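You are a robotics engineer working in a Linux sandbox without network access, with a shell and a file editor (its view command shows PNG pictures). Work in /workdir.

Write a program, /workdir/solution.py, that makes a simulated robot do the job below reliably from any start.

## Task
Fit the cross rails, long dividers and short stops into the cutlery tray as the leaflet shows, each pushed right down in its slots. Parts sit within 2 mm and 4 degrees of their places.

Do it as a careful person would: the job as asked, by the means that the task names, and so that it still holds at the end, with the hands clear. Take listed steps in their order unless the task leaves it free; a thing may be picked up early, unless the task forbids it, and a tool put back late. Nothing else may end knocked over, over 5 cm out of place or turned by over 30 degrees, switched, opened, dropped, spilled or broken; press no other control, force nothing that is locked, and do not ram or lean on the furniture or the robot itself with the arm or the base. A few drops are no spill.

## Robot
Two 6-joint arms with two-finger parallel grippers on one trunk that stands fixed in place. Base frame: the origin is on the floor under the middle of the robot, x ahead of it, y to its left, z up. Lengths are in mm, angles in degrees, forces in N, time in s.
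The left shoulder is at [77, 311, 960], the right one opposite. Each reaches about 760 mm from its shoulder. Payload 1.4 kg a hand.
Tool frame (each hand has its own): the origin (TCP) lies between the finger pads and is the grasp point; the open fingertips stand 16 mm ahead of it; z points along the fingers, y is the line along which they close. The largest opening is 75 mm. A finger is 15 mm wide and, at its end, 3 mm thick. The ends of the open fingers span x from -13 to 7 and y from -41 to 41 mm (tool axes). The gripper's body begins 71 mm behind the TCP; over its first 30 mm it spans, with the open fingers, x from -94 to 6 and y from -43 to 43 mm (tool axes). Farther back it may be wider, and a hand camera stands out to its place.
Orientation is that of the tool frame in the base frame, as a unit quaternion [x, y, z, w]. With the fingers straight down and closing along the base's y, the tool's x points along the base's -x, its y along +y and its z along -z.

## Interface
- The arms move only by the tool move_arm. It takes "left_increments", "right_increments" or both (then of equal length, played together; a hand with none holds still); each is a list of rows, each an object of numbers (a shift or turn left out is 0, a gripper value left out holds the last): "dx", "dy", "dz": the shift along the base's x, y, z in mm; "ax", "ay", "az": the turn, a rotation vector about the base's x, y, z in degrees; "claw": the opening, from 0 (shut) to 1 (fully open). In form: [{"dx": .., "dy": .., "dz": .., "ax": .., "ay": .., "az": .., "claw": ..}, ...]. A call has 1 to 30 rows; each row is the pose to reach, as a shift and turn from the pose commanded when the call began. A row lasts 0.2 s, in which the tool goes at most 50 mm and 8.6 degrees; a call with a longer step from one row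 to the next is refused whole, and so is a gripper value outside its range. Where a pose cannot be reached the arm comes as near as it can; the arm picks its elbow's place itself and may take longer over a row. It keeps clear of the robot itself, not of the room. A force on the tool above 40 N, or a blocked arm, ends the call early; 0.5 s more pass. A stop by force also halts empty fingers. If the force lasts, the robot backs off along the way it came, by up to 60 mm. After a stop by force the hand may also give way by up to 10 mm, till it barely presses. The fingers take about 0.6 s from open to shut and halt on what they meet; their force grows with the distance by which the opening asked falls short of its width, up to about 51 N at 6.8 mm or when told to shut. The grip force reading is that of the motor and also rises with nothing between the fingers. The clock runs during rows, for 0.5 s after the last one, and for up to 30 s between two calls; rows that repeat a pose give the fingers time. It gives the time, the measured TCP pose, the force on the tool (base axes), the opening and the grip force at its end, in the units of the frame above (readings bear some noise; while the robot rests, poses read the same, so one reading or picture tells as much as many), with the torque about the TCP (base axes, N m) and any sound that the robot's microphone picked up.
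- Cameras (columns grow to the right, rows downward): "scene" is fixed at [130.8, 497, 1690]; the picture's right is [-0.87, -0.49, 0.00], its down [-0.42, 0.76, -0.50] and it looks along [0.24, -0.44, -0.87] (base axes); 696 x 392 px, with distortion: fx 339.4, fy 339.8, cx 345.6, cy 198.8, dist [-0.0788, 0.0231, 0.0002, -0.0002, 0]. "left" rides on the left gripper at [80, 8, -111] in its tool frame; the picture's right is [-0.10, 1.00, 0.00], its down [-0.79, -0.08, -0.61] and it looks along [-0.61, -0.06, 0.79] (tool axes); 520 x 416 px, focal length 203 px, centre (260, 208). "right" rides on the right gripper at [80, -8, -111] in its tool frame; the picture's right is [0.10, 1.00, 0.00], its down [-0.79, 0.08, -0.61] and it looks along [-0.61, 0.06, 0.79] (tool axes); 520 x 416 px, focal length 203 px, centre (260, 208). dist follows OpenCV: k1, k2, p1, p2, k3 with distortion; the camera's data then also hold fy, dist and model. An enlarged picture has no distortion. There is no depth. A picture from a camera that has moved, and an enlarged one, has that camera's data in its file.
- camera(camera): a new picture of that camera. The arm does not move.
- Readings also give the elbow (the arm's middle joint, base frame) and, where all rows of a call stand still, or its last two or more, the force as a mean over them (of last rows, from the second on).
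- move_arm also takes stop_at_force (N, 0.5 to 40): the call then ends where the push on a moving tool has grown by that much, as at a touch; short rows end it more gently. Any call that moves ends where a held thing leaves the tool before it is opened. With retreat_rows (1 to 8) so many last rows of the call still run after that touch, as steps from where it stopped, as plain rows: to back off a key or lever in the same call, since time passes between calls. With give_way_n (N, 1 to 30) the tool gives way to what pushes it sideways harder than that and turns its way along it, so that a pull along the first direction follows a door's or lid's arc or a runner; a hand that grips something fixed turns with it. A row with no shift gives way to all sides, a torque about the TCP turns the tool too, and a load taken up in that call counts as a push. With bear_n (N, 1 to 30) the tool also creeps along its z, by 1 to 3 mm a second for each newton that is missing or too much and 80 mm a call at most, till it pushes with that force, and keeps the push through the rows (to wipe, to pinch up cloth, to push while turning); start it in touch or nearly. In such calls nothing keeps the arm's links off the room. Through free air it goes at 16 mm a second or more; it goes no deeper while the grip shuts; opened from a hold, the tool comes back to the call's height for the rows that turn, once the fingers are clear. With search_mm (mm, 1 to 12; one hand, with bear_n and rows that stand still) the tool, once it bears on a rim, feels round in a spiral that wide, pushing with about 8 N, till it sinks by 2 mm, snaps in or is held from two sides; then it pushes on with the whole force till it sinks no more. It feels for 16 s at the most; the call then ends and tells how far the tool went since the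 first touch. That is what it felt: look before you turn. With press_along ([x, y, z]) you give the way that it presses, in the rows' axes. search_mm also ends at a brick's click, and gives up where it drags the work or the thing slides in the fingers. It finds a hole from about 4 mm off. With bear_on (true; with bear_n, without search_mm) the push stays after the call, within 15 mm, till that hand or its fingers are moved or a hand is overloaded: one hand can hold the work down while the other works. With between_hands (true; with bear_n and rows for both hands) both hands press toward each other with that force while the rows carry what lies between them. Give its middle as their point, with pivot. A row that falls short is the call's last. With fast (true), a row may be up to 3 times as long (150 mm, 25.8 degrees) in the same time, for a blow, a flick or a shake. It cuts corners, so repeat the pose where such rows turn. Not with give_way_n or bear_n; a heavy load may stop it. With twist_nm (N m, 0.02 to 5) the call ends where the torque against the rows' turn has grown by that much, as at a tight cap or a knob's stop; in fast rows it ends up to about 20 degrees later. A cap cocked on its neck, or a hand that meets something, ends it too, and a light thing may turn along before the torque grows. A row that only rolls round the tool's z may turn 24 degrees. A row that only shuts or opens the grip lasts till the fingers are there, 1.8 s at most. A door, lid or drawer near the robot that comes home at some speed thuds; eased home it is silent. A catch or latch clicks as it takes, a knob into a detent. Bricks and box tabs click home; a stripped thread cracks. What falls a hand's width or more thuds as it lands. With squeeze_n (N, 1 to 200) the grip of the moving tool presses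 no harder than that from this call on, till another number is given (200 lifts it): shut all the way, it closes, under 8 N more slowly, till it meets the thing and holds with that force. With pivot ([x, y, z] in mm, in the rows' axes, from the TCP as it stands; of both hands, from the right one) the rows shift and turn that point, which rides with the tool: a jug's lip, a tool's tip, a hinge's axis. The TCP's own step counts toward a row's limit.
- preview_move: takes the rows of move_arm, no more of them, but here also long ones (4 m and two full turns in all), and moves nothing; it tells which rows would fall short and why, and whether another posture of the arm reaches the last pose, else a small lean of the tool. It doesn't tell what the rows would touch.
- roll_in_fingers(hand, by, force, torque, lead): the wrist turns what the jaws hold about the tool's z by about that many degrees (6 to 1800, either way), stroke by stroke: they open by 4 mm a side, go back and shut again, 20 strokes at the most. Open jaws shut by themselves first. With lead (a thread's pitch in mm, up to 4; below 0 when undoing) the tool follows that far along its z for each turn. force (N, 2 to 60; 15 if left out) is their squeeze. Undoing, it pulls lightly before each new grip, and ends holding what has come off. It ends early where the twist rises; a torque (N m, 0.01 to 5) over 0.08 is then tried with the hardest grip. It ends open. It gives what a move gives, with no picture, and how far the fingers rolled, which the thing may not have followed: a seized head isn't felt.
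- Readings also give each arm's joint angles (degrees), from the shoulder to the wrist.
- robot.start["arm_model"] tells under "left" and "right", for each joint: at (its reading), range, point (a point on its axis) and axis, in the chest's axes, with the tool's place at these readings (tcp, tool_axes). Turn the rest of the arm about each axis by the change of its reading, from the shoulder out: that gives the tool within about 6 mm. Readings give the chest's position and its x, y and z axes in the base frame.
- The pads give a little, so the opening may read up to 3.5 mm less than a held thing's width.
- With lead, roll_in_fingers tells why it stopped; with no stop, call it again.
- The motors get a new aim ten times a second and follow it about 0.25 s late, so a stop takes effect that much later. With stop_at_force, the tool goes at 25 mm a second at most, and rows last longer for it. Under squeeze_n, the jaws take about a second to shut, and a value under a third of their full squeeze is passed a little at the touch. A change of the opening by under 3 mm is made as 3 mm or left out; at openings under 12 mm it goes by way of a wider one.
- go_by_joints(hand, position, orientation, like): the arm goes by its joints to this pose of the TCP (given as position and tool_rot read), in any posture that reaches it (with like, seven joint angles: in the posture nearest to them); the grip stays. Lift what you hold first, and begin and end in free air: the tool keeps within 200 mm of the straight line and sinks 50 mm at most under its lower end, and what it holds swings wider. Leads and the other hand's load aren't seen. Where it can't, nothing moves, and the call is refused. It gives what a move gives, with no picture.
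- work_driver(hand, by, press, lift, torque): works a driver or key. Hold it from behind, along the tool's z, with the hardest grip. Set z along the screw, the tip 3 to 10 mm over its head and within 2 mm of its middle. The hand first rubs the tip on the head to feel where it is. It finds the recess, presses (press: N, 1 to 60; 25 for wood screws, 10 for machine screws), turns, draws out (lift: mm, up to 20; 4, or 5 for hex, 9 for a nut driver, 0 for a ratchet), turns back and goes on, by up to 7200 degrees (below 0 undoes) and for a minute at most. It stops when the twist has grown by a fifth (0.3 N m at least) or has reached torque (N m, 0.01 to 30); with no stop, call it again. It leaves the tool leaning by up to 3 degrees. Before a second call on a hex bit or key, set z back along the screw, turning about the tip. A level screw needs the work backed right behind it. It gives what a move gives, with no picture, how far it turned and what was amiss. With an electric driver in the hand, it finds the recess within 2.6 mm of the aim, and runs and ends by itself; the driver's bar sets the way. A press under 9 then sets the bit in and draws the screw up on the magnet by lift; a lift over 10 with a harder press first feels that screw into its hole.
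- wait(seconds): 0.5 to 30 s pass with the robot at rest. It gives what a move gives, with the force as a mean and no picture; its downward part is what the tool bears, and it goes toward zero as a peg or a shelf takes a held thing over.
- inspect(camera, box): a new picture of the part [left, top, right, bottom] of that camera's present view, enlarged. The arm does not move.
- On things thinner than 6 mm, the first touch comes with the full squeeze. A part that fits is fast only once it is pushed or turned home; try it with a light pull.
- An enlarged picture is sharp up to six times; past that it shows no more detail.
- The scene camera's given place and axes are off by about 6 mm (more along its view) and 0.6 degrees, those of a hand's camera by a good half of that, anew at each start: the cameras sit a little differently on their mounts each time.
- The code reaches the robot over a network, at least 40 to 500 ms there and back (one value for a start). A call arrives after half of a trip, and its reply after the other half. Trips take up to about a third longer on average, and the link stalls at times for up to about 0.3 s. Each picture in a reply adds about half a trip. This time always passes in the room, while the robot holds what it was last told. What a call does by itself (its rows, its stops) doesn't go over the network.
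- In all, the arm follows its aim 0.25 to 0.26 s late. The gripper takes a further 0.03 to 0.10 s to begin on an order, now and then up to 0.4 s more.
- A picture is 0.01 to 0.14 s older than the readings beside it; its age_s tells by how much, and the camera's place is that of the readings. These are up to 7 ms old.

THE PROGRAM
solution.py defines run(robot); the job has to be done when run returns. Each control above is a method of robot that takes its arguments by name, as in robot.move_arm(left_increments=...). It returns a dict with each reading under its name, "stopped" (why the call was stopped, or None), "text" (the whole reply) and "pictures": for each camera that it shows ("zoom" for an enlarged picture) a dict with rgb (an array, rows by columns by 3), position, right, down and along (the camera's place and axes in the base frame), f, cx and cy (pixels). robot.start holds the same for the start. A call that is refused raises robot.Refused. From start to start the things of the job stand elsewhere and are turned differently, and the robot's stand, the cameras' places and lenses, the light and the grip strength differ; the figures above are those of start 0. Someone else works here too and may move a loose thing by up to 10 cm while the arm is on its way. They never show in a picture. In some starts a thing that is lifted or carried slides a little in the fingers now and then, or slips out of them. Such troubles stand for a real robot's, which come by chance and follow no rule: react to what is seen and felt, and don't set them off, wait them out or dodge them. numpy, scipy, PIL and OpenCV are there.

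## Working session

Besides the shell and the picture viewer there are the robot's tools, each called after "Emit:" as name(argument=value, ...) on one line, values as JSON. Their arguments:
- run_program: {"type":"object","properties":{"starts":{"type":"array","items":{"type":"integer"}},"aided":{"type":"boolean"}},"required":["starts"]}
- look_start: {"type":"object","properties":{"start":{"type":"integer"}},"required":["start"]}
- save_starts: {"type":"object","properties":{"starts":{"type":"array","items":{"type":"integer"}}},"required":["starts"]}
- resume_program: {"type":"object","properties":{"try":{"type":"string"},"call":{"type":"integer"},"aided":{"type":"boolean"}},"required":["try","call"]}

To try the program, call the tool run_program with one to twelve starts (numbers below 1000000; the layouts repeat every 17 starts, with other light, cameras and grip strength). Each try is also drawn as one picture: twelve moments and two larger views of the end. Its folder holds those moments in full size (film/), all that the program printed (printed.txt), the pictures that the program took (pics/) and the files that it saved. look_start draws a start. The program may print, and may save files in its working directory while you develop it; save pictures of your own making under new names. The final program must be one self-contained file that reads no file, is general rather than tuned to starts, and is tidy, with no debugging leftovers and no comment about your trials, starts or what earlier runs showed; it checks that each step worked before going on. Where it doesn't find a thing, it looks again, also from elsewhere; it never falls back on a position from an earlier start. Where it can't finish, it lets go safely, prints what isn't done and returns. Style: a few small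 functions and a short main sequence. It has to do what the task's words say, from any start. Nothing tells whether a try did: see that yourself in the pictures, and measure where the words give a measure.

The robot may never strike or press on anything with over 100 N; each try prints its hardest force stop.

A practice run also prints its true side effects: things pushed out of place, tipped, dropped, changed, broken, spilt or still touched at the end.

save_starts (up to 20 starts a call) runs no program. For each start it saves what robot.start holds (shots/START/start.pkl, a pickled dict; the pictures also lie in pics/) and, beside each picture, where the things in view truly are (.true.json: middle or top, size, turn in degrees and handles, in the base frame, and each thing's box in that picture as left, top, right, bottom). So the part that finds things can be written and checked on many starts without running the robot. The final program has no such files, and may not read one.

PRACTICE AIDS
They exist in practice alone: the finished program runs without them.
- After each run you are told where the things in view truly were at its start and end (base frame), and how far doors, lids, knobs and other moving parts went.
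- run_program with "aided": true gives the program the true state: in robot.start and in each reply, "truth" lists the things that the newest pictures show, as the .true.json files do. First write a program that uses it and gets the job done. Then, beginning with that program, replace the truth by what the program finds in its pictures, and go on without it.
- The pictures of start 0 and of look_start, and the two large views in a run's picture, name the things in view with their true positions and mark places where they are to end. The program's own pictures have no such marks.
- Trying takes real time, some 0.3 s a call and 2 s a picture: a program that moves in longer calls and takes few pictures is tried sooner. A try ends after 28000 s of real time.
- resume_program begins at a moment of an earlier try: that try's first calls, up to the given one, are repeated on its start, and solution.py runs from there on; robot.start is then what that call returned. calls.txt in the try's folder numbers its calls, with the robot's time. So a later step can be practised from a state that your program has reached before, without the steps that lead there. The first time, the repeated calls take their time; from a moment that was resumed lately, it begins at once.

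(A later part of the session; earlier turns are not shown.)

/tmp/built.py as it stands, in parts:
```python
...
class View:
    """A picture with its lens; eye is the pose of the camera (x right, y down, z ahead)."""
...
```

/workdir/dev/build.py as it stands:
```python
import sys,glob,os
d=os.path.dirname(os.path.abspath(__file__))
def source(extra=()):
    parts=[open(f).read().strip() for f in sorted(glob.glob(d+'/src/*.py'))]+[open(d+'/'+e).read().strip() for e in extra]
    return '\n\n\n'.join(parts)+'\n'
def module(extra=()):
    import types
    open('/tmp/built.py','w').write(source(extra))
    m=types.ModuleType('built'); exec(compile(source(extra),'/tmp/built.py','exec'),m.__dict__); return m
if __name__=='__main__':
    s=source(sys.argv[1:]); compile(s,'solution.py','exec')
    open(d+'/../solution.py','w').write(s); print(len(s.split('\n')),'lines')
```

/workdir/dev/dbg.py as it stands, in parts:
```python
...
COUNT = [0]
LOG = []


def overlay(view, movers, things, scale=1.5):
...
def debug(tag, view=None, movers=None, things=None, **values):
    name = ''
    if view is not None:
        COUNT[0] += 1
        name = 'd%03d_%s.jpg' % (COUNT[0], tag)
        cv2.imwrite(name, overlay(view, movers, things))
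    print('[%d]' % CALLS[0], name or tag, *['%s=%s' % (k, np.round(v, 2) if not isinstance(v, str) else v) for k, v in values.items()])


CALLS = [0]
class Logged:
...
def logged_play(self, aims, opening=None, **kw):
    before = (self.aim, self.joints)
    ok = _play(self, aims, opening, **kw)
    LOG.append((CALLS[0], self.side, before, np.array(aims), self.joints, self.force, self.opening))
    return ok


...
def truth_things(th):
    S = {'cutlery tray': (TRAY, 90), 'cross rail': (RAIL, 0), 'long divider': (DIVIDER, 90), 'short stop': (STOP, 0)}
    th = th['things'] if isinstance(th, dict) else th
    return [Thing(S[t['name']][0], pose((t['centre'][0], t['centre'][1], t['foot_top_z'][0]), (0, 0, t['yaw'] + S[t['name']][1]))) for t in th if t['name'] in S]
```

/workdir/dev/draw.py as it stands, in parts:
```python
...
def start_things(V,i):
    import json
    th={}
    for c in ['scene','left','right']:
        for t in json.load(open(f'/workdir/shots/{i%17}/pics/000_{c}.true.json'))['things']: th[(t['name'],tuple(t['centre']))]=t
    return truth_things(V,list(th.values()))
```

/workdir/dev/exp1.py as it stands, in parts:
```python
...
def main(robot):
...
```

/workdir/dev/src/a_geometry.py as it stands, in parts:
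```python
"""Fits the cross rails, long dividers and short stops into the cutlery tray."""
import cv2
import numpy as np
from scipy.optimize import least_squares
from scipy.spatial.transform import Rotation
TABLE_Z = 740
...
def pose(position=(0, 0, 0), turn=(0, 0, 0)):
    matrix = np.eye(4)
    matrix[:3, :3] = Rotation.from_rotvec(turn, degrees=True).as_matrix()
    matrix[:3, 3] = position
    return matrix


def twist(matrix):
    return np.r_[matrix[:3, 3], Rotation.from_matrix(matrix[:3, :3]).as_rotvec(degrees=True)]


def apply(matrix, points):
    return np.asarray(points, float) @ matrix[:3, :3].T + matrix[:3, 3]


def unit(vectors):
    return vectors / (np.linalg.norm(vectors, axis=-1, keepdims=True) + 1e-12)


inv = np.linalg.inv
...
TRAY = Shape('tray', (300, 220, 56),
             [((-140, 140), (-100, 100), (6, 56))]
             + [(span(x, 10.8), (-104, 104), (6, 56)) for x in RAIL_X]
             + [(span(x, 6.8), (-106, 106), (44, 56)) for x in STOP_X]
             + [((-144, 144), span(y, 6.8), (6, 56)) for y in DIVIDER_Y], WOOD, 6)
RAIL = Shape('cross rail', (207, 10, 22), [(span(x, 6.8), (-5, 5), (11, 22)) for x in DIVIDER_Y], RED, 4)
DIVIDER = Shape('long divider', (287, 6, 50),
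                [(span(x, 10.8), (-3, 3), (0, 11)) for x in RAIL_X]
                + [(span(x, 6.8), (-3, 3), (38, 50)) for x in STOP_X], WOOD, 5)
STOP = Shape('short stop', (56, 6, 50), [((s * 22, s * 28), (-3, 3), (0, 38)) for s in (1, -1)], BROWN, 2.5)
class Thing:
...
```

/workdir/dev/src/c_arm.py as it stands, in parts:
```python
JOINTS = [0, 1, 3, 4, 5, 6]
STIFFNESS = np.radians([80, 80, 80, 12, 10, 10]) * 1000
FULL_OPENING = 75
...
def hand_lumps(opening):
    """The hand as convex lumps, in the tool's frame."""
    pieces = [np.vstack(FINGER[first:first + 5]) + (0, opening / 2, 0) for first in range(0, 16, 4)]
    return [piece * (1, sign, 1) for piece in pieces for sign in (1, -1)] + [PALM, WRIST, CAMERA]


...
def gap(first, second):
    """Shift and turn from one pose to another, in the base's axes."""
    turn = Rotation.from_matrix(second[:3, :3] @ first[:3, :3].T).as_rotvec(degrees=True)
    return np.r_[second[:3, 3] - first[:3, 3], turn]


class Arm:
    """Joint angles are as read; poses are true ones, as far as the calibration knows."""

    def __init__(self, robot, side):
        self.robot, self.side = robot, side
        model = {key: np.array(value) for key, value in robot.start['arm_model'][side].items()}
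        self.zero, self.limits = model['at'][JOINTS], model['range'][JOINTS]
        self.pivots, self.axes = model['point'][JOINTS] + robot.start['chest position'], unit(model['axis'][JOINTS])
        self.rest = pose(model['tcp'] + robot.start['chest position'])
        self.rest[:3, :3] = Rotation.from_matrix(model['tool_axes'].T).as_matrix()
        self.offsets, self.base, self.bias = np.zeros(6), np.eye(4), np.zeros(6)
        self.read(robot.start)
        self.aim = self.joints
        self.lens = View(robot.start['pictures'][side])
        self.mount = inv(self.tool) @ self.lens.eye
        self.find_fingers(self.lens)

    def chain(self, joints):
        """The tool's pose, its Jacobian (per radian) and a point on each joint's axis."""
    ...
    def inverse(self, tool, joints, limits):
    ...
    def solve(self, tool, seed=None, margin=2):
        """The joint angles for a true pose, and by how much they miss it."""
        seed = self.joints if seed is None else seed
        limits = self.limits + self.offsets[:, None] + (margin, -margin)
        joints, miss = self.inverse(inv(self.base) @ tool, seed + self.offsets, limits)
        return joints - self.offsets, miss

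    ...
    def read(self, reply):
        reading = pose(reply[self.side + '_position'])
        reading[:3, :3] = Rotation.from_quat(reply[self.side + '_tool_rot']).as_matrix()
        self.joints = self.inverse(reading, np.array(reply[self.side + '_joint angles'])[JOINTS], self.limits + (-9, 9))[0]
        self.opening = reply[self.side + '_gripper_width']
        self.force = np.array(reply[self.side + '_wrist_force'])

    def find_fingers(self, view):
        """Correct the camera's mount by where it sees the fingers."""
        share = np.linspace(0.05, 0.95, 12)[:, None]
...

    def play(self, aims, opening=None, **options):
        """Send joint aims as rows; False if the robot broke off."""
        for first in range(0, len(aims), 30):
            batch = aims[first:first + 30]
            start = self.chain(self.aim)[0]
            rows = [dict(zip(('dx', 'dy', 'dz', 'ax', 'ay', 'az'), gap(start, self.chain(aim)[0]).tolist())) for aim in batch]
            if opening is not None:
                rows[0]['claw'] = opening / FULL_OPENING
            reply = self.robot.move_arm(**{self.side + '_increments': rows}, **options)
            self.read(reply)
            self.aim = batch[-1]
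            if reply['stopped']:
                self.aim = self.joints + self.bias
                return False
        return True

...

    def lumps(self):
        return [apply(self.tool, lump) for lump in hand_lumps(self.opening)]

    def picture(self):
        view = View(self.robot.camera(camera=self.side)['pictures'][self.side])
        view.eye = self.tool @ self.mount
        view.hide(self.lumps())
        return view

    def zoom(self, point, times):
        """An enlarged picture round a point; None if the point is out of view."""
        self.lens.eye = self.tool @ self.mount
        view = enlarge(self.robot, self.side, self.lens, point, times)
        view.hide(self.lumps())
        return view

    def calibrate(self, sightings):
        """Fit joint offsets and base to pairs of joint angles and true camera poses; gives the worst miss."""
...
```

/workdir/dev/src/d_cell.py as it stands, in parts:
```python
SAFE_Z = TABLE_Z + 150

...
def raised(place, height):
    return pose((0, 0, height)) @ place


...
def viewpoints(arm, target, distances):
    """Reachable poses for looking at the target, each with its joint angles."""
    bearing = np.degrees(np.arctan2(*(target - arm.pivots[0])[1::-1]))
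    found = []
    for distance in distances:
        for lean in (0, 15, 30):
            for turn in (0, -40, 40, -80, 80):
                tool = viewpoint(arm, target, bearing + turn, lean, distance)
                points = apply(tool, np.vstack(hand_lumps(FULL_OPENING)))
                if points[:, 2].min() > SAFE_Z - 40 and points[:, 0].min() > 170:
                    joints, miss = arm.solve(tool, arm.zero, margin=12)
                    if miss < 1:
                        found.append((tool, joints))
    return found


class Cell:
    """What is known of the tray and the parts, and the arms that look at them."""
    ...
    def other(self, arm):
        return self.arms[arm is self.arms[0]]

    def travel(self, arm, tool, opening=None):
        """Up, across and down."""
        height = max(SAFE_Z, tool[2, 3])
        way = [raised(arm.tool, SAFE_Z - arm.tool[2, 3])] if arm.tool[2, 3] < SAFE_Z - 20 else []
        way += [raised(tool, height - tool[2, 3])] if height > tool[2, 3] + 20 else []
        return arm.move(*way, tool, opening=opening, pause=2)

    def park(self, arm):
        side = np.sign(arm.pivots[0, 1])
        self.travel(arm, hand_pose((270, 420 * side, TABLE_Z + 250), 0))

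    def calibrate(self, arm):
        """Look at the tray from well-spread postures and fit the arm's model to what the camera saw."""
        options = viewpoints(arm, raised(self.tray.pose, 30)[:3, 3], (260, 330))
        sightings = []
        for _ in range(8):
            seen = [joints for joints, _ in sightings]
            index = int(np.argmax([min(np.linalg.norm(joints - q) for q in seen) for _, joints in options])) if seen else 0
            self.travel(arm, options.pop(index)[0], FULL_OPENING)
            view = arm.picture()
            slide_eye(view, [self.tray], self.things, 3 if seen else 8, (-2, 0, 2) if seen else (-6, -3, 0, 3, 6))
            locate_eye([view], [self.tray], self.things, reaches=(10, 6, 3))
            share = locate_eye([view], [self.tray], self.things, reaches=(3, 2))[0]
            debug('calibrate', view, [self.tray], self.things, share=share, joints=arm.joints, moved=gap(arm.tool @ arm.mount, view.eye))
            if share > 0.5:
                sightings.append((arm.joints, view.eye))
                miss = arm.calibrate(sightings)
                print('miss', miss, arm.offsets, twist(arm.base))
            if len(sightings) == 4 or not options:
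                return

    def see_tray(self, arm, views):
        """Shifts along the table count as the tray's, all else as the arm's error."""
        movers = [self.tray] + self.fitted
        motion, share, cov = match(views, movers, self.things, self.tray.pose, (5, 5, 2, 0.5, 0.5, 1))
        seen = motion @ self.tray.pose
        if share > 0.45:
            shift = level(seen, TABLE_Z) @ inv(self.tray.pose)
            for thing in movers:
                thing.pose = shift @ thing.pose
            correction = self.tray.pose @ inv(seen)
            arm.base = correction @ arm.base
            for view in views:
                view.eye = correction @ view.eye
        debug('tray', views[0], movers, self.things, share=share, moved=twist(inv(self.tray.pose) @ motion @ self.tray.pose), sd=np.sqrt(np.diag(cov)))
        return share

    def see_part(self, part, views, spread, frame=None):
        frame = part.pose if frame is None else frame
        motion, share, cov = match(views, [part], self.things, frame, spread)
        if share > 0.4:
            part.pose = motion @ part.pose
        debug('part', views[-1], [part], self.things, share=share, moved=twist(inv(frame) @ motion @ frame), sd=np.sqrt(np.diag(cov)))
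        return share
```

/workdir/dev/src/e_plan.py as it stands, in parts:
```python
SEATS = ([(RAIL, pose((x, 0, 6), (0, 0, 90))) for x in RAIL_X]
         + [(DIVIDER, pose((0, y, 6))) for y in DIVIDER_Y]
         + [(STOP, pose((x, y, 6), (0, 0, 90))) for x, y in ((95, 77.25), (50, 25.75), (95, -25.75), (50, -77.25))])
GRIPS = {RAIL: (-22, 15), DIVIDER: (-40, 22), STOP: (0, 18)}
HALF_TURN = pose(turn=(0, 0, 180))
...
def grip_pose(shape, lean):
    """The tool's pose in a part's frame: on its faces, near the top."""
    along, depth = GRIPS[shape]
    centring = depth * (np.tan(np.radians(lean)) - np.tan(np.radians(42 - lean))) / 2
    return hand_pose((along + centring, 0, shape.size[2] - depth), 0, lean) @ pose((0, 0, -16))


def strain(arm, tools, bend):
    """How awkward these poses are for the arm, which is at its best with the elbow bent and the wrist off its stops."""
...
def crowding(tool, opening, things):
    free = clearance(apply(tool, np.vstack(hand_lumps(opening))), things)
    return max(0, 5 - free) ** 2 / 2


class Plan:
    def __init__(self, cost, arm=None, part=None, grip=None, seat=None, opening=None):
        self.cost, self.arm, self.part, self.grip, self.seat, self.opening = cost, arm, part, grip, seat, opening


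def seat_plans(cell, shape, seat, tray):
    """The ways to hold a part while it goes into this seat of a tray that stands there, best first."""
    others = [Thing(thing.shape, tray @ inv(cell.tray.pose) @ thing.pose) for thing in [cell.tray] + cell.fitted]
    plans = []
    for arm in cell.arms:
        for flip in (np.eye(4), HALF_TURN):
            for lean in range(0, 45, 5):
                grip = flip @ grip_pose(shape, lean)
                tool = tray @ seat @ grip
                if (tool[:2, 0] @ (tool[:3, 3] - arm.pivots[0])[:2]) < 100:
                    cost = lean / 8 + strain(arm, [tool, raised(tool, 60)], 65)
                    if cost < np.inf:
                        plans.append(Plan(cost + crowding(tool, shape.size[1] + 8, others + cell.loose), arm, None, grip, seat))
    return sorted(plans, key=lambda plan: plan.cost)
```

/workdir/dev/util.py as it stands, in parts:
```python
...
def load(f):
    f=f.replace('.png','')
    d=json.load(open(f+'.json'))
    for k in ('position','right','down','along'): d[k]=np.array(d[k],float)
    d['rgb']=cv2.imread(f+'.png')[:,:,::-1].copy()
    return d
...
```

```bash
cd /workdir/dev/src && python3 - <<'E'
p='c_arm.py'
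s=open(p).read()
s=s.replace('''class Arm:
''','''def nudged(place, step):
    """The pose shifted, and turned about its own origin, in the base's axes."""
    moved = pose(turn=step[3:]) @ place
    moved[:3, 3] = place[:3, 3] + step[:3]
    return moved


class Arm:
''')
s=s.replace("""        self.aim = self.joints
        self.lens""","""        self.aim = self.reading
        self.lens""")
s=s.replace("""        reading = pose(reply[self.side + '_position'])
        reading[:3, :3] = Rotation.from_quat(reply[self.side + '_tool_rot']).as_matrix()
        self.joints = self.inverse(reading, np.array(reply[self.side + '_joint angles'])[JOINTS], self.limits + (-9, 9))[0]
""","""        self.reading = pose(reply[self.side + '_position'])
        self.reading[:3, :3] = Rotation.from_quat(reply[self.side + '_tool_rot']).as_matrix()
        angles = np.array(reply[self.side + '_joint angles'])[JOINTS]
        self.joints = self.inverse(self.reading, angles, self.limits + (-9, 9))[0]
""")
a=s.index('    def play(self'); b=s.index('    def lumps(self')
s=s[:a]+'''    def play(self, aims, opening=None):
        """Send aims as rows; False if the robot broke off."""
        for first in range(0, len(aims), 30):
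            batch = aims[first:first + 30]
            rows = [dict(zip(('dx', 'dy', 'dz', 'ax', 'ay', 'az'), gap(self.aim, aim).tolist())) for aim in batch]
            if opening is not None:
                rows[0]['claw'] = opening / FULL_OPENING
            reply = self.robot.move_arm(**{self.side + '_increments': rows})
            self.read(reply)
            self.aim = batch[-1]
            if reply['stopped']:
                self.aim = self.reading
                return False
        return True

    def line(self, start, end, speed):
        """Aims within reach that take the tool along a straight line, easing in and out."""
        first, last = (self.inverse(aim, seed, self.limits)[0] for aim, seed in ((start, self.joints), (end, self.zero)))
        way = gap(start, end)
        turn = np.linalg.norm(way[3:])
        count = int(7.5 * max(np.linalg.norm(way[:3]), 6 * turn, 3 * np.abs(last - first).max()) / speed) + 1
        aims = []
        for share in np.arange(1, count + 1) / count:
            share = share ** 2 * (3 - 2 * share)
            aim, joints = nudged(start, share * way), first + share * (last - first)
            if turn > 120:
                aim[:3, :3] = self.chain(joints)[0][:3, :3]
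            aims.append(self.chain(self.inverse(aim, joints, self.limits + (1, -1))[0])[0])
        return aims

    def aim_for(self, tool, push=np.zeros(6)):
        """The soft joints' aim must lead them for the tool to rest at this pose and exert this force and moment."""
        reading, jacobian, _ = self.chain(self.solve(tool)[0])
        lead = jacobian @ (jacobian.T @ push / STIFFNESS)
        return nudged(reading, self.sag + np.r_[np.radians(lead[:3]), lead[3:]])

    def move(self, *tools, speed=170, opening=None, pause=1):
        """Through free air."""
        aims = [self.aim]
        for tool in tools:
            aims += self.line(aims[-1], self.aim_for(tool), speed)
        done = self.play(aims[1:] + aims[-1:] * pause, opening)
        self.sag += 0.25 * np.clip(gap(self.reading, self.aim) - self.sag, -4, 4)
        return done

    def settle(self, tool, within=1.0, tries=4):
        """Work the soft joints' lag off, till the tool rests at this pose."""
        goal = self.chain(self.solve(tool)[0])[0]
        for _ in range(tries):
            miss = gap(self.reading, goal)
            if np.linalg.norm(miss * (1, 1, 0.6, 1, 1, 2)) < within:
                break
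            self.play([nudged(self.aim, 0.8 * np.clip(miss, -6, 6))] * 2)

    def grip(self, opening):
        self.play([self.aim] * 4, opening)

'''+s[b:]
s=s.replace("self.offsets, self.base, self.bias =","self.offsets, self.base, self.sag =")
s=s.replace('''        self.read(robot.start)
''','''        self.held, self.hold = None, None
        self.read(robot.start)
''')
s=s.replace('''        self.force = np.array(reply[self.side + '_wrist_force'])
''','''        self.force = np.array(reply[self.side + '_wrist_force'])
        if self.held:
            self.held.pose = self.tool @ self.hold
''')
open(p,'w').write(s)

p='d_cell.py'
s=open(p).read()
s=s.replace("SAFE_Z = TABLE_Z + 150","SAFE_Z = TABLE_Z + 78")
s=s.replace("points[:, 2].min() > SAFE_Z - 40","points[:, 2].min() > SAFE_Z + 30")
a=s.index('    def travel('); b=s.index('    def park(')
s=s[:a]+'''    def travel(self, arm, tool, opening=None):
        """Up, across and down."""
        points = np.vstack(hand_lumps(arm.opening) + ([apply(arm.hold, arm.held.shape.points)] if arm.held else []))
        rise, fall = (SAFE_Z - apply(end, points)[:, 2].min() for end in (arm.tool, tool))
        if rise > 5:
            arm.move(raised(arm.tool, rise), speed=120)
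        return arm.move(*([raised(tool, fall)] if fall > 5 else []), tool, opening=opening, pause=2)

'''+s[b:]
s=s.replace('''                print('miss', miss, arm.offsets, twist(arm.base))
''','''                debug('miss', miss=miss, offsets=arm.offsets, base=twist(arm.base))
''')
s=s.replace('''            for view in views:
                view.eye = correction @ view.eye
''','''            for view in views:
                view.eye = correction @ view.eye
            if arm.held:
                arm.held.pose = arm.tool @ arm.hold
''')
open(p,'w').write(s)

p='e_plan.py'
s=open(p).read()
s=s.replace("import","import")
a=s.index('class Plan:')
s=s[:a]+'''class Plan:
    """Which arm takes which part to which seat. grip and take are tool poses in the seat's and the part's frame."""

    def __init__(self, cost, arm=None, seat=None, grip=None, part=None, take=None, opening=None):
        self.cost, self.arm, self.seat, self.grip, self.part, self.take, self.opening = cost, arm, seat, grip, part, take, opening


def faces_outward(arm, tool):
    return tool[:2, 0] @ unit(tool[:2, 3] - arm.pivots[0, :2]) < 0.3


def seat_plans(cell, shape, seat, tray):
    """The ways to hold a part while it goes into this seat of a tray that stands there, best first."""
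    others = [Thing(thing.shape, tray @ inv(cell.tray.pose) @ thing.pose) for thing in [cell.tray] + cell.fitted]
    plans = []
    for arm, flip, lean in product(cell.arms, (np.eye(4), HALF_TURN), range(0, 45, 5)):
        grip = flip @ grip_pose(shape, lean)
        tool = tray @ seat @ grip
        if faces_outward(arm, tool):
            cost = lean / 8 + strain(arm, [tool, raised(tool, 60)], 70) + crowding(tool, shape.size[1] + 14, others + cell.loose)
            plans.append(Plan(cost, arm, seat, grip))
    return sorted(plans, key=lambda plan: plan.cost)


def best_plan(cell, part, plans):
    """The best of these ways by which the part can also be taken from where it stands."""
    best = Plan(1000)
    others = [thing for thing in cell.things if thing is not part]
    flips = (np.eye(4),) if part.shape is DIVIDER else (np.eye(4), HALF_TURN)
    for tilt, plan, flip in product((0, -5, 5, -9, 9, -12, 12), plans, flips):
        take = flip @ pose(turn=(tilt, 0, 0)) @ plan.grip
        tool, cost = part.pose @ take, plan.cost + 2 * abs(tilt)
        if cost < best.cost and faces_outward(plan.arm, tool):
            cost += strain(plan.arm, [tool, raised(tool, 45)], 40)
            if cost < best.cost:
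                penalty, opening = min((crowding(tool, part.shape.size[1] + room, others) + (22 - room) / 4, part.shape.size[1] + room)
                                       for room in (22, 14, 8))
                if cost + penalty < best.cost:
                    best = Plan(cost + penalty, plan.arm, plan.seat, plan.grip, part, take, opening)
    return best


def match_parts(cell, shape, seats, tray):
    """Plans for as many of these seats as there are parts, with the least cost in all."""
    parts = [part for part in cell.loose if part.shape is shape]
    ways = [seat_plans(cell, shape, seat, tray) for seat in seats]
    plans = [[best_plan(cell, part, way) for part in parts] for way in ways]
    return [plans[i][j] for i, j in zip(*linear_sum_assignment([[plan.cost for plan in row] for row in plans]))]
'''
open(p,'w').write(s)
p='a_geometry.py'
s=open(p).read()
s=s.replace("import cv2\n","from itertools import product\n\nimport cv2\n").replace("import least_squares","import least_squares, linear_sum_assignment")
open(p,'w').write(s)
E
cat > f_skills.py <<'E'
RIM = 50


def look_at(cell, arm, part, spread):
    view = arm.picture()
    cell.see_tray(arm, [view])
    return cell.see_part(part, [view], spread) > 0.4


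def pick(cell, plan):
    """Take the part by its faces and lift it clear; False if it is not where it was or not in the fingers."""
    arm, part = plan.arm, plan.part
    cell.travel(arm, raised(part.pose @ plan.take, 70), FULL_OPENING)
    if not look_at(cell, arm, part, (8, 8, 3, 0.3, 0.3, 2)):
        return False
    arm.move(raised(part.pose @ plan.take, GRIPS[part.shape][1] + 14), speed=100, opening=plan.opening, pause=2)
    if not look_at(cell, arm, part, (3, 3, 2, 0.3, 0.3, 1)):
        return False
    arm.move(part.pose @ plan.take, speed=60)
    arm.settle(part.pose @ plan.take)
    arm.grip(0)
    miss = twist(inv(plan.take) @ inv(part.pose) @ arm.tool)
    debug('shut', miss=miss, w=arm.opening)
    arm.held, arm.hold = part, inv(plan.grip @ pose(miss[:3] * (1, 0, 1), miss[3:] * (0, 1, 0)))
    arm.move(raised(arm.tool, 20), speed=50)
    return True


def watch(cell, plan):
    """Where the held part is from its seat: lengthwise, and across and up at its two ends."""
    arm, part = plan.arm, plan.part
    hold = arm.hold
    view = arm.picture()
    cell.see_tray(arm, [view])
    views = [view, arm.zoom(apply(arm.tool, (30, 0, 0)), 2)]
    cell.see_part(part, views, (2, 0.5, 1, 0.3, 1, 0.4), part.pose @ pose(plan.grip[:3, 3]))
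    seen = inv(cell.tray.pose @ plan.seat) @ part.pose
    ends = apply(seen, np.outer((-1, 1), (part.shape.size[0] / 2, 0, 0)))
    debug('state', x=seen[0, 3], y=ends[:, 1], h=ends[:, 2], roll=twist(seen)[3], F=arm.force, slip=twist(inv(hold) @ inv(arm.tool) @ part.pose), sag=arm.sag)
    return seen[0, 3], ends[:, 1], ends[:, 2]


def work(cell, plan, offset, push, shake=(0, 0, 0), rows=28):
    """Aim the part at a pose near its seat and push it, shaking it lengthwise, across and round the upright.

    offset, push (force and moment about the middle of the part's foot) and shake are in the seat's frame."""
    arm = plan.arm
    place = cell.tray.pose @ plan.seat @ offset
    tool = place @ inv(arm.hold)
    aims = []
    for phase in np.linspace(0, 2 * np.pi, rows if any(shake) else 1):
        along, across, turn = np.sin(phase * np.array((2, 1, 3))) * shake
        force, moment = np.add(push, (along, across, 0, 0, 0, turn)).reshape(2, 3) @ place[:3, :3].T
        aims.append(arm.aim_for(tool, np.r_[force, moment + np.cross(place[:3, 3] - tool[:3, 3], force)]))
    arm.play(arm.line(arm.aim, aims[0], 40) + aims[1:] + aims[-1:])


def enter(cell, plan):
    """Get a long part's near end into its groove, push it home lengthwise, then find the far groove."""
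    arm, length = plan.arm, plan.part.shape.size[0]
    near = np.sign(plan.grip[0, 0])
    for _ in range(2):
        hover = cell.tray.pose @ plan.seat @ pose((-1.5 * near, 0, RIM + 5)) @ inv(arm.hold)
        arm.move(hover, speed=60)
        arm.settle(hover)
        watch(cell, plan)
    work(cell, plan, pose((-1.5 * near, 0, RIM)), (0, 0, -3, 0, 0.3 * length * near, 0))
    for turn in range(8):
        along, across, heights = watch(cell, plan)
        if heights.max() < RIM - 3:
            return True
        force = 1.0 + 0.3 * turn
        if heights.min() > RIM - 2.5:
            work(cell, plan, pose((-1.5 * near, 0, RIM)), (0, 0, -4, 0, 0.4 * length * near, 0), (0, force, 0))
        else:
            low = (-1, 1)[heights.argmin()]
            dip = pose((0, 0, RIM - 3), (0, low * np.degrees(6 / length), 0))
            work(cell, plan, dip, (1.5 * low, 0, -4, 0, 0, 0), (0, force, force * length))
    return False


def enter_lane(cell, plan):
    arm = plan.arm
    for _ in range(2):
        hover = cell.tray.pose @ plan.seat @ pose((0, 0, RIM + 5)) @ inv(arm.hold)
        arm.move(hover, speed=60)
        arm.settle(hover)
        watch(cell, plan)
    work(cell, plan, pose((0, 0, RIM)), (0, 0, -3, 0, 0, 0))
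    for turn in range(8):
        if watch(cell, plan)[2].max() < RIM - 3:
            return True
        work(cell, plan, pose((0, 0, RIM)), (0, 0, -4, 0, 0, 0), (1.0 + 0.3 * turn, 0, 0))
    return False


def sink(cell, plan):
    """Lower the part in its slots, shaking it where it catches."""
    height, stuck = RIM - 5, 0
    for _ in range(14):
        if stuck:
            force = 1.0 + 0.6 * stuck
            work(cell, plan, pose((0, 0, height)), (0, 0, -4 - stuck, 0, 0, 0), (force, force, 120 * force))
        else:
            work(cell, plan, pose((0, 0, max(0, height - 22))), (0, 0, -3, 0, 0, 0))
        before, height = height, watch(cell, plan)[2].mean()
        if height < 2:
            work(cell, plan, np.eye(4), (0, 0, -9, 0, 0, 0))
            watch(cell, plan)
            return True
        stuck = stuck + 1 if before - height < (4 if stuck else min(before, 22) - 5) else 0
    return False


def release(cell, arm):
    part, arm.held = arm.held, None
    arm.play(arm.line(arm.aim, arm.aim_for(arm.tool), 60))
    arm.grip(part.shape.size[1] + 20)
    arm.move(raised(arm.tool, 70), speed=100)
E
cd /workdir; python3 - <<'E'
p='dev/dbg.py'
s=open(p).read()
s=s.replace("before = (self.aim, self.joints)","before = (self.aim, self.reading)").replace("np.array(aims), self.joints, self.force","np.array(aims), self.reading, self.joints, self.force")
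s=s.replace("""        cv2.imwrite(name, overlay(view, movers, things))
""","""        cv2.imwrite(name, overlay(view, movers, things))
        DUMP[COUNT[0]] = dict(call=view.call, eye=view.eye, free=np.packbits(view.free), movers=[things.index(m) for m in movers if m in things],
                              things=[(t.shape.name, t.pose) for t in things])
""")
s=s.replace("LOG = []\n","LOG = []\nDUMP = {}\n")
s+='''

_view = View.__init__


def view_init(self, picture):
    _view(self, picture)
    self.call = CALLS[0]


View.__init__ = view_init


def guarded(main):
    def run(robot):
        robot = Logged(robot)
        try:
            main(robot)
        finally:
            pickle.dump(LOG, open('log.pkl', 'wb'))
            pickle.dump(DUMP, open('dump.pkl', 'wb'))
    return run
'''
open(p,'w').write(s)
E
cat > dev/exp2.py <<'E'
@guarded
def run(robot):
    cell = Cell(robot)
    things = truth_things(robot.truth)
    cell.tray = [t for t in things if t.shape is TRAY][0]
    cell.loose = [t for t in things if t.shape is not TRAY]
    done = []
    for arm in cell.arms:
        cell.park(arm)
    for shape in (RAIL, DIVIDER, STOP):
        seats = [seat for kind, seat in SEATS if kind is shape]
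        for plan in match_parts(cell, shape, seats, cell.tray.pose):
            arm = plan.arm
            if arm is None:
                print('no plan'); continue
            print('=====', shape.name, arm.side, 'cost %.1f' % plan.cost, plan.seat[:2, 3], twist(plan.grip), plan.opening)
            if cell.other(arm) in done:
                cell.park(cell.other(arm))
            if arm not in done:
                cell.calibrate(arm); done.append(arm)
            if not pick(cell, plan):
                print('pick failed'); continue
            cell.travel(arm, cell.tray.pose @ raised(plan.seat, RIM + 15) @ inv(arm.hold))
            watch(cell, plan)
            ok = (enter_lane if shape is STOP else enter)(cell, plan) and sink(cell, plan)
            print('RESULT', ok)
            if not ok:
                return
            release(cell, arm)
            cell.loose.remove(plan.part); cell.fitted.append(plan.part); plan.part.pose = cell.tray.pose @ plan.seat
    for arm in cell.arms:
        cell.park(arm)
E
python3 dev/build.py dbg.py exp2.py; cat > /tmp/t.py <<'E'
import sys,pickle,numpy as np,time,cv2
sys.path.insert(0,'dev'); import build, draw
V=build.module(['dbg.py'])
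class R: pass
for i,sh in ((2,0),(0,0),(0,110),(1,0),(6,0),(13,0),(16,0)):
    r=R(); r.start=pickle.load(open(f'shots/{i}/start.pkl','rb'))
    cell=V.Cell(r); th=draw.start_things(V,i)
    cell.tray=[t for t in th if t.shape is V.TRAY][0]; cell.loose=[t for t in th if t.shape is not V.TRAY]
    tray=cell.tray.pose@V.pose((-sh,0,0))
    for shape in (V.RAIL,V.DIVIDER,V.STOP):
        t=time.time(); seats=[s for k,s in V.SEATS if k is shape]
        ps=V.match_parts(cell,shape,seats,tray); out=[]
        for p in ps:
            if p.arm is None: out.append('NONE'); continue
            q=p.arm.solve(p.part.pose@p.take,p.arm.zero)[0]; tool=tray@p.seat@p.grip; q2=p.arm.solve(tool,p.arm.zero)[0]
            out.append('%s c%.0f l%.0f t%.0f o%d e%.0f/%.0f (%d,%d)'%(p.arm.side[0],p.cost,np.degrees(np.arccos(min(1,-tool[2,2]))),np.degrees(np.arcsin(p.take[2,1])),p.opening,q[2],q2[2],*p.part.pose[:2,3]))
            cell.fitted.append(V.Thing(shape,cell.tray.pose@p.seat))
        cell.loose=[t for t in cell.loose if t.shape is not shape]
        print(i,sh,shape.name[:5],' | '.join(out),'%.1fs'%(time.time()-t))
E
python3 /tmp/t.py
```

```text
939 lines
2 0 cross r c0 l0 t0 o32 e84/77 (445,-120) | r c2 l15 t0 o32 e109/70 (445,-160) 0.3s
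2 0 long  r c4 l30 t0 o28 e132/74 (445,-200) | r c2 l15 t0 o28 e119/73 (445,-240) | r c1 l5 t0 o28 e108/75 (450,-307) 0.5s
2 0 short l c7 l40 t0 o28 e72/66 (528,207) | l c4 l25 t0 o28 e110/72 (418,207) | l c16 l40 t0 o28 e94/54 (473,207) | r c4 l35 t0 o28 e55/77 (363,207) 0.7s
0 0 cross r c3 l20 t0 o32 e84/69 (545,-160) | r c17 l40 t0 o32 e105/54 (545,-120) 0.4s
0 0 long  r c12 l40 t0 o28 e117/57 (545,-200) | r c5 l40 t0 o28 e120/76 (545,-240) | r c4 l30 t0 o28 e110/77 (545,-280) 0.6s
0 0 short NONE | NONE | NONE | NONE 0.7s
0 110 cross r c1 l5 t0 o32 e47/85 (545,-120) | r c2 l15 t0 o32 e76/74 (545,-160) 0.3s
0 110 long  r c4 l30 t0 o28 e106/76 (545,-200) | r c2 l15 t0 o28 e89/76 (545,-240) | r c0 l0 t0 o28 e65/72 (545,-280) 0.5s
0 110 short l c27 l35 t9 o28 e37/69 (628,207) | l c3 l20 t0 o28 e65/71 (518,207) | l c11 l40 t0 o28 e47/60 (573,207) | l c6 l40 t0 o28 e97/70 (463,207) 2.5s
1 0 cross r c0 l0 t0 o32 e127/141 (345,-320) | r c0 l0 t0 o32 e125/123 (345,-360) 0.2s
1 0 long  r c0 l0 t0 o28 e127/116 (345,-400) | r c0 l0 t0 o28 e123/123 (345,-440) | r c0 l0 t0 o28 e104/128 (385,-504) 0.3s
1 0 short r c0 l0 t0 o28 e97/77 (263,7) | r c0 l0 t0 o28 e87/100 (318,7) | r c0 l0 t0 o28 e72/94 (373,7) | r c0 l0 t0 o28 e52/113 (428,7) 0.6s
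6 0 cross r c0 l0 t0 o32 e125/133 (345,-360) | r c4 l0 t0 o18 e127/114 (345,-320) 0.3s
6 0 long  r c0 l0 t0 o28 e127/107 (345,-400) | r c0 l0 t0 o28 e123/113 (345,-440) | r c0 l0 t0 o28 e111/117 (353,-507) 0.3s
6 0 short r c2 l15 t0 o28 e113/74 (263,7) | r c0 l0 t0 o28 e87/89 (318,7) | r c0 l0 t0 o28 e72/80 (373,7) | r c0 l0 t0 o28 e51/100 (428,7) 0.7s
13 0 cross r c3 l20 t0 o32 e51/69 (534,25) | l c0 l0 t0 o32 e45/106 (506,53) 0.7s
13 0 long  r c4 l30 t0 o28 e74/75 (562,-3) | r c3 l25 t0 o28 e58/72 (590,-32) | r c3 l25 t0 o28 e47/75 (619,-60) 0.7s
13 0 short l c0 l0 t0 o28 e148/104 (216,226) | l c0 l0 t0 o28 e143/99 (255,265) | l c0 l0 t0 o28 e136/74 (294,304) | l c1 l10 t0 o28 e132/78 (333,343) 0.9s
16 0 cross r c18 l0 t5 o18 e64/76 (496,-96) | r c2 l15 t0 o32 e109/70 (445,-160) 1.1s
16 0 long  r c4 l30 t0 o28 e132/74 (445,-200) | r c2 l15 t0 o28 e119/73 (445,-240) | r c1 l5 t0 o28 e109/75 (445,-280) 0.5s
16 0 short l c7 l40 t0 o28 e72/66 (528,207) | l c4 l25 t0 o28 e110/72 (418,207) | l c16 l40 t0 o28 e94/54 (473,207) | r c4 l35 t0 o28 e55/76 (363,207) 0.7s
```

Emit:
run_program(starts=[1,5], aided=true)

```text
start 1: the program ran to its end; ended at 177 s after 84 calls; force stops 0; side effects: cutlery rail0 is still touched; picture: runs/010_start1/film.png
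truly, at the start (base frame, mm): cutlery tray middle [345.0, -165.0, 768.0], turned -90.0 degrees; cross rail middle [345.0, -320.0, 756.0], turned 0.0 degrees; cross rail middle [345.0, -360.0, 756.0], turned 0.0 degrees; long divider middle [345.0, -400.0, 770.0], turned -90.0 degrees; long divider middle [345.0, -440.0, 770.0], turned -90.0 degrees; long divider middle [385.0, -504.0, 765.0], turned -89.0 degrees; short stop middle [263.0, 7.0, 770.0], turned -90.0 degrees; short stop middle [318.0, 7.0, 770.0], turned -90.0 degrees; short stop middle [373.0, 7.0, 770.0], turned -90.0 degrees; short stop middle [428.0, 7.0, 770.0], turned -90.0 degrees; brown mailer right inner wall middle [295.0, 134.0, 741.0], turned to 0.0 degrees (shut 90.0, open 0.0); brown mailer right wall top middle [295.0, 167.0, 741.0], turned to 0.0 degrees (shut 90.0, open 0.0); brown mailer right outer wall middle [295.0, 201.0, 741.0], turned to -0.0 degrees (shut 90.0, open 0.0); brown mailer right front ear middle [209.0, 210.0, 741.0], turned to -0.0 degrees (shut 90.0, open 0.0); brown mailer right back ear middle [381.0, 210.0, 741.0], turned to 0.0 degrees (shut 90.0, open 0.0); brown mailer right lid wing middle [468.0, 220.0, 741.0], turned to 0.0 degrees (shut 90.0, open 0.0)
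truly, at the end (base frame, mm): cutlery tray middle [344.0, -170.0, 768.0], turned -89.0 degrees; cross rail middle [257.0, -169.0, 782.0], turned 92.0 degrees; cross rail middle [345.0, -360.0, 756.0], turned 0.0 degrees; long divider middle [345.0, -400.0, 770.0], turned -90.0 degrees; long divider middle [345.0, -440.0, 770.0], turned -90.0 degrees; long divider middle [385.0, -504.0, 765.0], turned -89.0 degrees; short stop middle [263.0, 7.0, 770.0], turned -90.0 degrees; short stop middle [318.0, 7.0, 770.0], turned -90.0 degrees; short stop middle [373.0, 7.0, 770.0], turned -90.0 degrees; short stop middle [428.0, 7.0, 770.0], turned -90.0 degrees; brown mailer left outer wall middle [295.0, 439.0, 741.0], turned to -0.0 degrees (shut 90.0, open 0.0); brown mailer left inner wall middle [295.0, 506.0, 741.0], turned to 0.0 degrees (shut 90.0, open 0.0); brown mailer middle [295.0, 320.0, 741.0], turned -90.0 degrees; brown mailer left back ear middle [381.0, 430.0, 741.0], turned to 0.0 degrees (shut 90.0, open 0.0); brown mailer front wall middle [208.0, 320.0, 741.0], turned to 0.0 degrees (shut 90.0, open 0.0); brown mailer back wall middle [382.0, 320.0, 741.0], turned to -0.0 degrees (shut 90.0, open 0.0)
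truly, parts that move: brown mailer right inner wall turns from 90 (shut) to 0 (open) degrees: 0 at the start, 0 to 0 on the way, 0 at the end; brown mailer right wall top turns from 90 (shut) to 0 (open) degrees: 0 at the start, 0 to 0 on the way, 0 at the end; brown mailer right outer wall turns from 90 (shut) to 0 (open) degrees: -0 at the start, -0 to -0 on the way, -0 at the end; brown mailer right front ear turns from 90 (shut) to 0 (open) degrees: -0 at the start, -0 to -0 on the way, -0 at the end; brown mailer right back ear turns from 90 (shut) to 0 (open) degrees: 0 at the start, 0 to 0 on the way, 0 at the end; brown mailer right lid wing turns from 90 (shut) to 0 (open) degrees: 0 at the start, 0 to 0 on the way, 0 at the end; brown mailer left outer wall turns from 90 (shut) to 0 (open) degrees: -0 at the start, -0 to -0 on the way, -0 at the end; brown mailer left inner wall turns from 90 (shut) to 0 (open) degrees: 0 at the start, 0 to 0 on the way, 0 at the end
 0.09 0.05]
[66] d036_part.jpg share=0.26 moved=[ 0.24  0.56  0.28  0.02  0.13 -0.25] sd=[0.84 0.21 0.83 0.28 0.91 0.22]
[66] state x=9.55 y=[-4.61 -4.21] h=[ 8.3  14.67] roll=-0.96 F=[-0.6  3.1  3.3] slip=[-0.  0.  0. -0. -0.  0.] sag=[-0.09 -0.11  0.14 -0.1  -0.08 -0.05]
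[68] d037_tray.jpg share=0.94 moved=[-0.51 -0.25 -0.17 -0.08  0.12 -0.02] sd=[0.1  0.11 0.1  0.09 0.09 0.05]
[69] d038_part.jpg share=0.33 moved=[-0.93  0.57  0.07  0.01  0.13 -0.21] sd=[0.62 0.23 0.89 0.28 0.96 0.24]
[69] state x=9.6 y=[-5.05 -3.71] h=[ 8.17 14.84] roll=-0.91 F=[-0.2  1.6  4.5] slip=[ 0. -0.  0. -0.  0. -0.] sag=[-0.09 -0.11  0.14 -0.1  -0.08 -0.05]
[71] d039_tray.jpg share=0.94 moved=[ 0.14  0.12  0.16  0.04 -0.13 -0.06] sd=[0.1  0.12 0.1  0.09 0.09 0.05]
[72] d040_part.jpg share=0.32 moved=[ 0.21  0.41  0.14 -0.02  0.14 -0.26] sd=[0.75 0.18 0.88 0.27 0.92 0.19]
[72] state x=9.61 y=[-5.64 -4.38] h=[ 8.16 14.94] roll=-1.02 F=[-0.4  2.5  6. ] slip=[ 0. -0. -0.  0. -0. -0.] sag=[-0.09 -0.11  0.14 -0.1  -0.08 -0.05]
[74] d041_tray.jpg share=0.95 moved=[-0.03 -0.07 -0.01 -0.02  0.05 -0.05] sd=[0.1  0.11 0.1  0.1  0.09 0.05]
[75] d042_part.jpg share=0.33 moved=[ 0.02  0.55  0.24 -0.01  0.25 -0.22] sd=[0.67 0.23 0.88 0.27 0.92 0.24]
[75] state x=9.61 y=[-8.74 -4.89] h=[ 8.25 14.74] roll=-1.64 F=[1.1 3.6 6.8] slip=[ 0.  0.  0.  0.  0. -0.] sag=[-0.09 -0.11  0.14 -0.1  -0.08 -0.05]
[77] d043_tray.jpg share=0.94 moved=[-0.39 -0.01 -0.38 -0.02  0.12  0.05] sd=[0.1  0.11 0.11 0.09 0.09 0.05]
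[78] d044_part.jpg share=0.32 moved=[ 0.07  0.54  0.27 -0.    0.25 -0.24] sd=[0.5  0.21 0.85 0.28 0.91 0.23]
[78] state x=9.52 y=[-8.17 -4.81] h=[ 8.39 14.39] roll=-1.43 F=[0.3 2.  6. ] slip=[ 0.  0.  0. -0.  0. -0.] sag=[-0.09 -0.11  0.14 -0.1  -0.08 -0.05]
[80] d045_tray.jpg share=0.95 moved=[ 0.04  0.11  0.03  0.1  -0.01  0.  ] sd=[0.1  0.11 0.1  0.1  0.09 0.05]
[81] d046_part.jpg share=0.34 moved=[-0.05  0.58  0.27 -0.    0.26 -0.23] sd=[0.74 0.24 0.81 0.28 0.86 0.25]
[81] state x=9.45 y=[-8.22 -4.88] h=[ 8.44 14.1 ] roll=-1.42 F=[2.1 2.7 8.3] slip=[ 0.  0.  0. -0. -0. -0.] sag=[-0.09 -0.11  0.14 -0.1  -0.08 -0.05]
[83] d047_tray.jpg share=0.94 moved=[-0.05 -0.22 -0.21 -0.01  0.04 -0.06] sd=[0.1  0.11 0.1  0.1  0.09 0.05]
[84] d048_part.jpg share=0.32 moved=[-0.32  0.62  0.31  0.01  0.24 -0.28] sd=[0.57 0.21 0.91 0.28 0.91 0.24]
[84] state x=9.45 y=[-7.76 -4.81] h=[ 8.28 14.3 ] roll=-1.38 F=[0.2 4.2 9.4] slip=[-0.  0.  0. -0. -0. -0.] sag=[-0.09 -0.11  0.14 -0.1  -0.08 -0.05]
RESULT False

start 5: the program crashed; ended at 296 s after 167 calls; force stops 0; side effects: cutlery divider0 is still touched; picture: runs/010_start5/film.png
truly, at the start (base frame, mm): cutlery tray middle [445.0, 35.0, 768.0], turned -90.0 degrees; cross rail middle [445.0, -120.0, 756.0], turned 0.0 degrees; cross rail middle [445.0, -160.0, 756.0], turned 0.0 degrees; long divider middle [445.0, -200.0, 770.0], turned -90.0 degrees; long divider middle [445.0, -240.0, 770.0], turned -90.0 degrees; long divider middle [434.0, -307.0, 765.0], turned -87.0 degrees; short stop middle [363.0, 207.0, 770.0], turned -90.0 degrees; short stop middle [418.0, 207.0, 770.0], turned -90.0 degrees; short stop middle [473.0, 207.0, 770.0], turned -90.0 degrees; short stop middle [528.0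, 207.0, 770.0], turned -90.0 degrees; brown mailer right inner wall middle [395.0, 334.0, 741.0], turned to 0.0 degrees (shut 90.0, open 0.0); brown mailer right wall top middle [395.0, 367.0, 741.0], turned to 0.0 degrees (shut 90.0, open 0.0); brown mailer right front ear middle [309.0, 410.0, 741.0], turned to -0.0 degrees (shut 90.0, open 0.0); brown mailer right outer wall middle [395.0, 401.0, 741.0], turned to -0.0 degrees (shut 90.0, open 0.0); brown mailer right back ear middle [481.0, 410.0, 741.0], turned to 0.0 degrees (shut 90.0, open 0.0)
truly, at the end (base frame, mm): cutlery tray middle [444.0, 35.0, 768.0], turned -90.0 degrees; cross rail middle [354.0, 35.0, 757.0], turned 90.0 degrees; cross rail middle [434.0, 35.0, 757.0], turned 90.0 degrees; long divider middle [444.0, 86.0, 772.0], turned -90.0 degrees; long divider middle [445.0, -240.0, 770.0], turned -90.0 degrees; long divider middle [434.0, -307.0, 765.0], turned -87.0 degrees; short stop middle [363.0, 207.0, 770.0], turned -90.0 degrees; short stop middle [418.0, 207.0, 770.0], turned -90.0 degrees; short stop middle [473.0, 207.0, 770.0], turned -90.0 degrees; short stop middle [528.0, 207.0, 770.0], turned -90.0 degrees; brown mailer right front ear middle [309.0, 410.0, 741.0], turned to -0.0 degrees (shut 90.0, open 0.0); brown mailer right inner wall middle [395.0, 334.0, 741.0], turned to 0.0 degrees (shut 90.0, open 0.0); brown mailer front wall middle [308.0, 520.0, 741.0], turned to 0.0 degrees (shut 90.0, open 0.0); brown mailer right outer wall middle [395.0, 401.0, 741.0], turned to -0.0 degrees (shut 90.0, open 0.0); brown mailer right wall top middle [395.0, 367.0, 741.0], turned to 0.0 degrees (shut 90.0, open 0.0); brown mailer middle [395.0, 520.0, 741.0], turned -90.0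 degrees
truly, parts that move: brown mailer right inner wall turns from 90 (shut) to 0 (open) degrees: 0 at the start, 0 to 0 on the way, 0 at the end; brown mailer right wall top turns from 90 (shut) to 0 (open) degrees: 0 at the start, 0 to 0 on the way, 0 at the end; brown mailer right front ear turns from 90 (shut) to 0 (open) degrees: -0 at the start, -0 to -0 on the way, -0 at the end; brown mailer right outer wall turns from 90 (shut) to 0 (open) degrees: -0 at the start, -0 to -0 on the way, -0 at the end; brown mailer right back ear turns from 90 (shut) to 0 (open) degrees: 0 at the start, 0 to 0 on the way, 0 at the end; brown mailer front wall turns from 90 (shut) to 0 (open) degrees: 0 at the start, 0 to 0 on the way, 0 at the end
.06 0.05]
[160] d082_part.jpg share=0.35 moved=[-0.14 -0.28 -0.19  0.09 -0.27  0.38] sd=[1.97 0.2  0.97 0.25 0.97 0.16]
[160] state x=5.76 y=[ 0.05 -0.89] h=[ 9.55 10.04] roll=-0.45 F=[ 1.2 -1.1 14.8] slip=[ 0. -0.  0.  0.  0.  0.] sag=[ 0.04  0.37  2.35  0.1  -0.1   0.15]
[162] d083_tray.jpg share=0.87 moved=[ 0.08  0.47 -0.    0.06 -0.01  0.1 ] sd=[0.11 0.1  0.08 0.07 0.06 0.05]
[163] d084_part.jpg share=0.33 moved=[-0.01 -0.29 -0.19  0.07 -0.25  0.36] sd=[1.95 0.2  0.9  0.26 0.87 0.16]
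[163] state x=5.99 y=[-0.17 -0.97] h=[9.54 9.3 ] roll=-0.91 F=[ 0.9 -0.7 17.4] slip=[ 0. -0.  0.  0.  0. -0.] sag=[ 0.04  0.37  2.35  0.1  -0.1   0.15]
[165] d085_tray.jpg share=0.84 moved=[-0.53 -0.48 -0.15  0.01 -0.05 -0.04] sd=[0.11 0.11 0.09 0.07 0.06 0.06]
[166] d086_part.jpg share=0.36 moved=[-0.03 -0.25 -0.17  0.07 -0.21  0.29] sd=[1.99 0.19 0.97 0.25 0.96 0.16]
[166] state x=6.37 y=[-0.35 -0.73] h=[9.13 8.66] roll=-0.33 F=[ 0.8 -1.5 18.2] slip=[-0.  0. -0.  0.  0. -0.] sag=[ 0.04  0.37  2.35  0.1  -0.1   0.15]
Traceback (most recent call last):
  File "solution.py", line 900, in run
    main(robot)
    ~~~~^^^^^^^
  File "solution.py", line 931, in run
    ok = (enter_lane if shape is STOP else enter)(cell, plan) and sink(cell, plan)
                                                                  ~~~~^^^^^^^^^^^^
  File "solution.py", line 794, in sink
    work(cell, plan, pose((0, 0, height)), (0, 0, -4 - stuck, 0, 0, 0), (force, force, 120 * force))
    ~~~~^^^^^^^^^^^^^^^^^^^^^^^^^^^^^^^^^^^^^^^^^^^^^^^^^^^^^^^^^^^^^^^^^^^^^^^^^^^^^^^^^^^^^^^^^^^^
  File "solution.py", line 746, in work
    arm.play(arm.line(arm.aim, aims[0], 40) + aims[1:] + aims[-1:])
    ~~~~~~~~^^^^^^^^^^^^^^^^^^^^^^^^^^^^^^^^^^^^^^^^^^^^^^^^^^^^^^^
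  File "solution.py", line 871, in logged_play
    ok = _play(self, aims, opening, **kw)
  File "solution.py", line 411, in play
    reply = self.robot.move_arm(**{self.side + '_increments': rows})
  File "solution.py", line 855, in call
    reply = getattr(self._robot, name)(**kw)
Refused: row 16 steps farther than a row can; nothing moved
```

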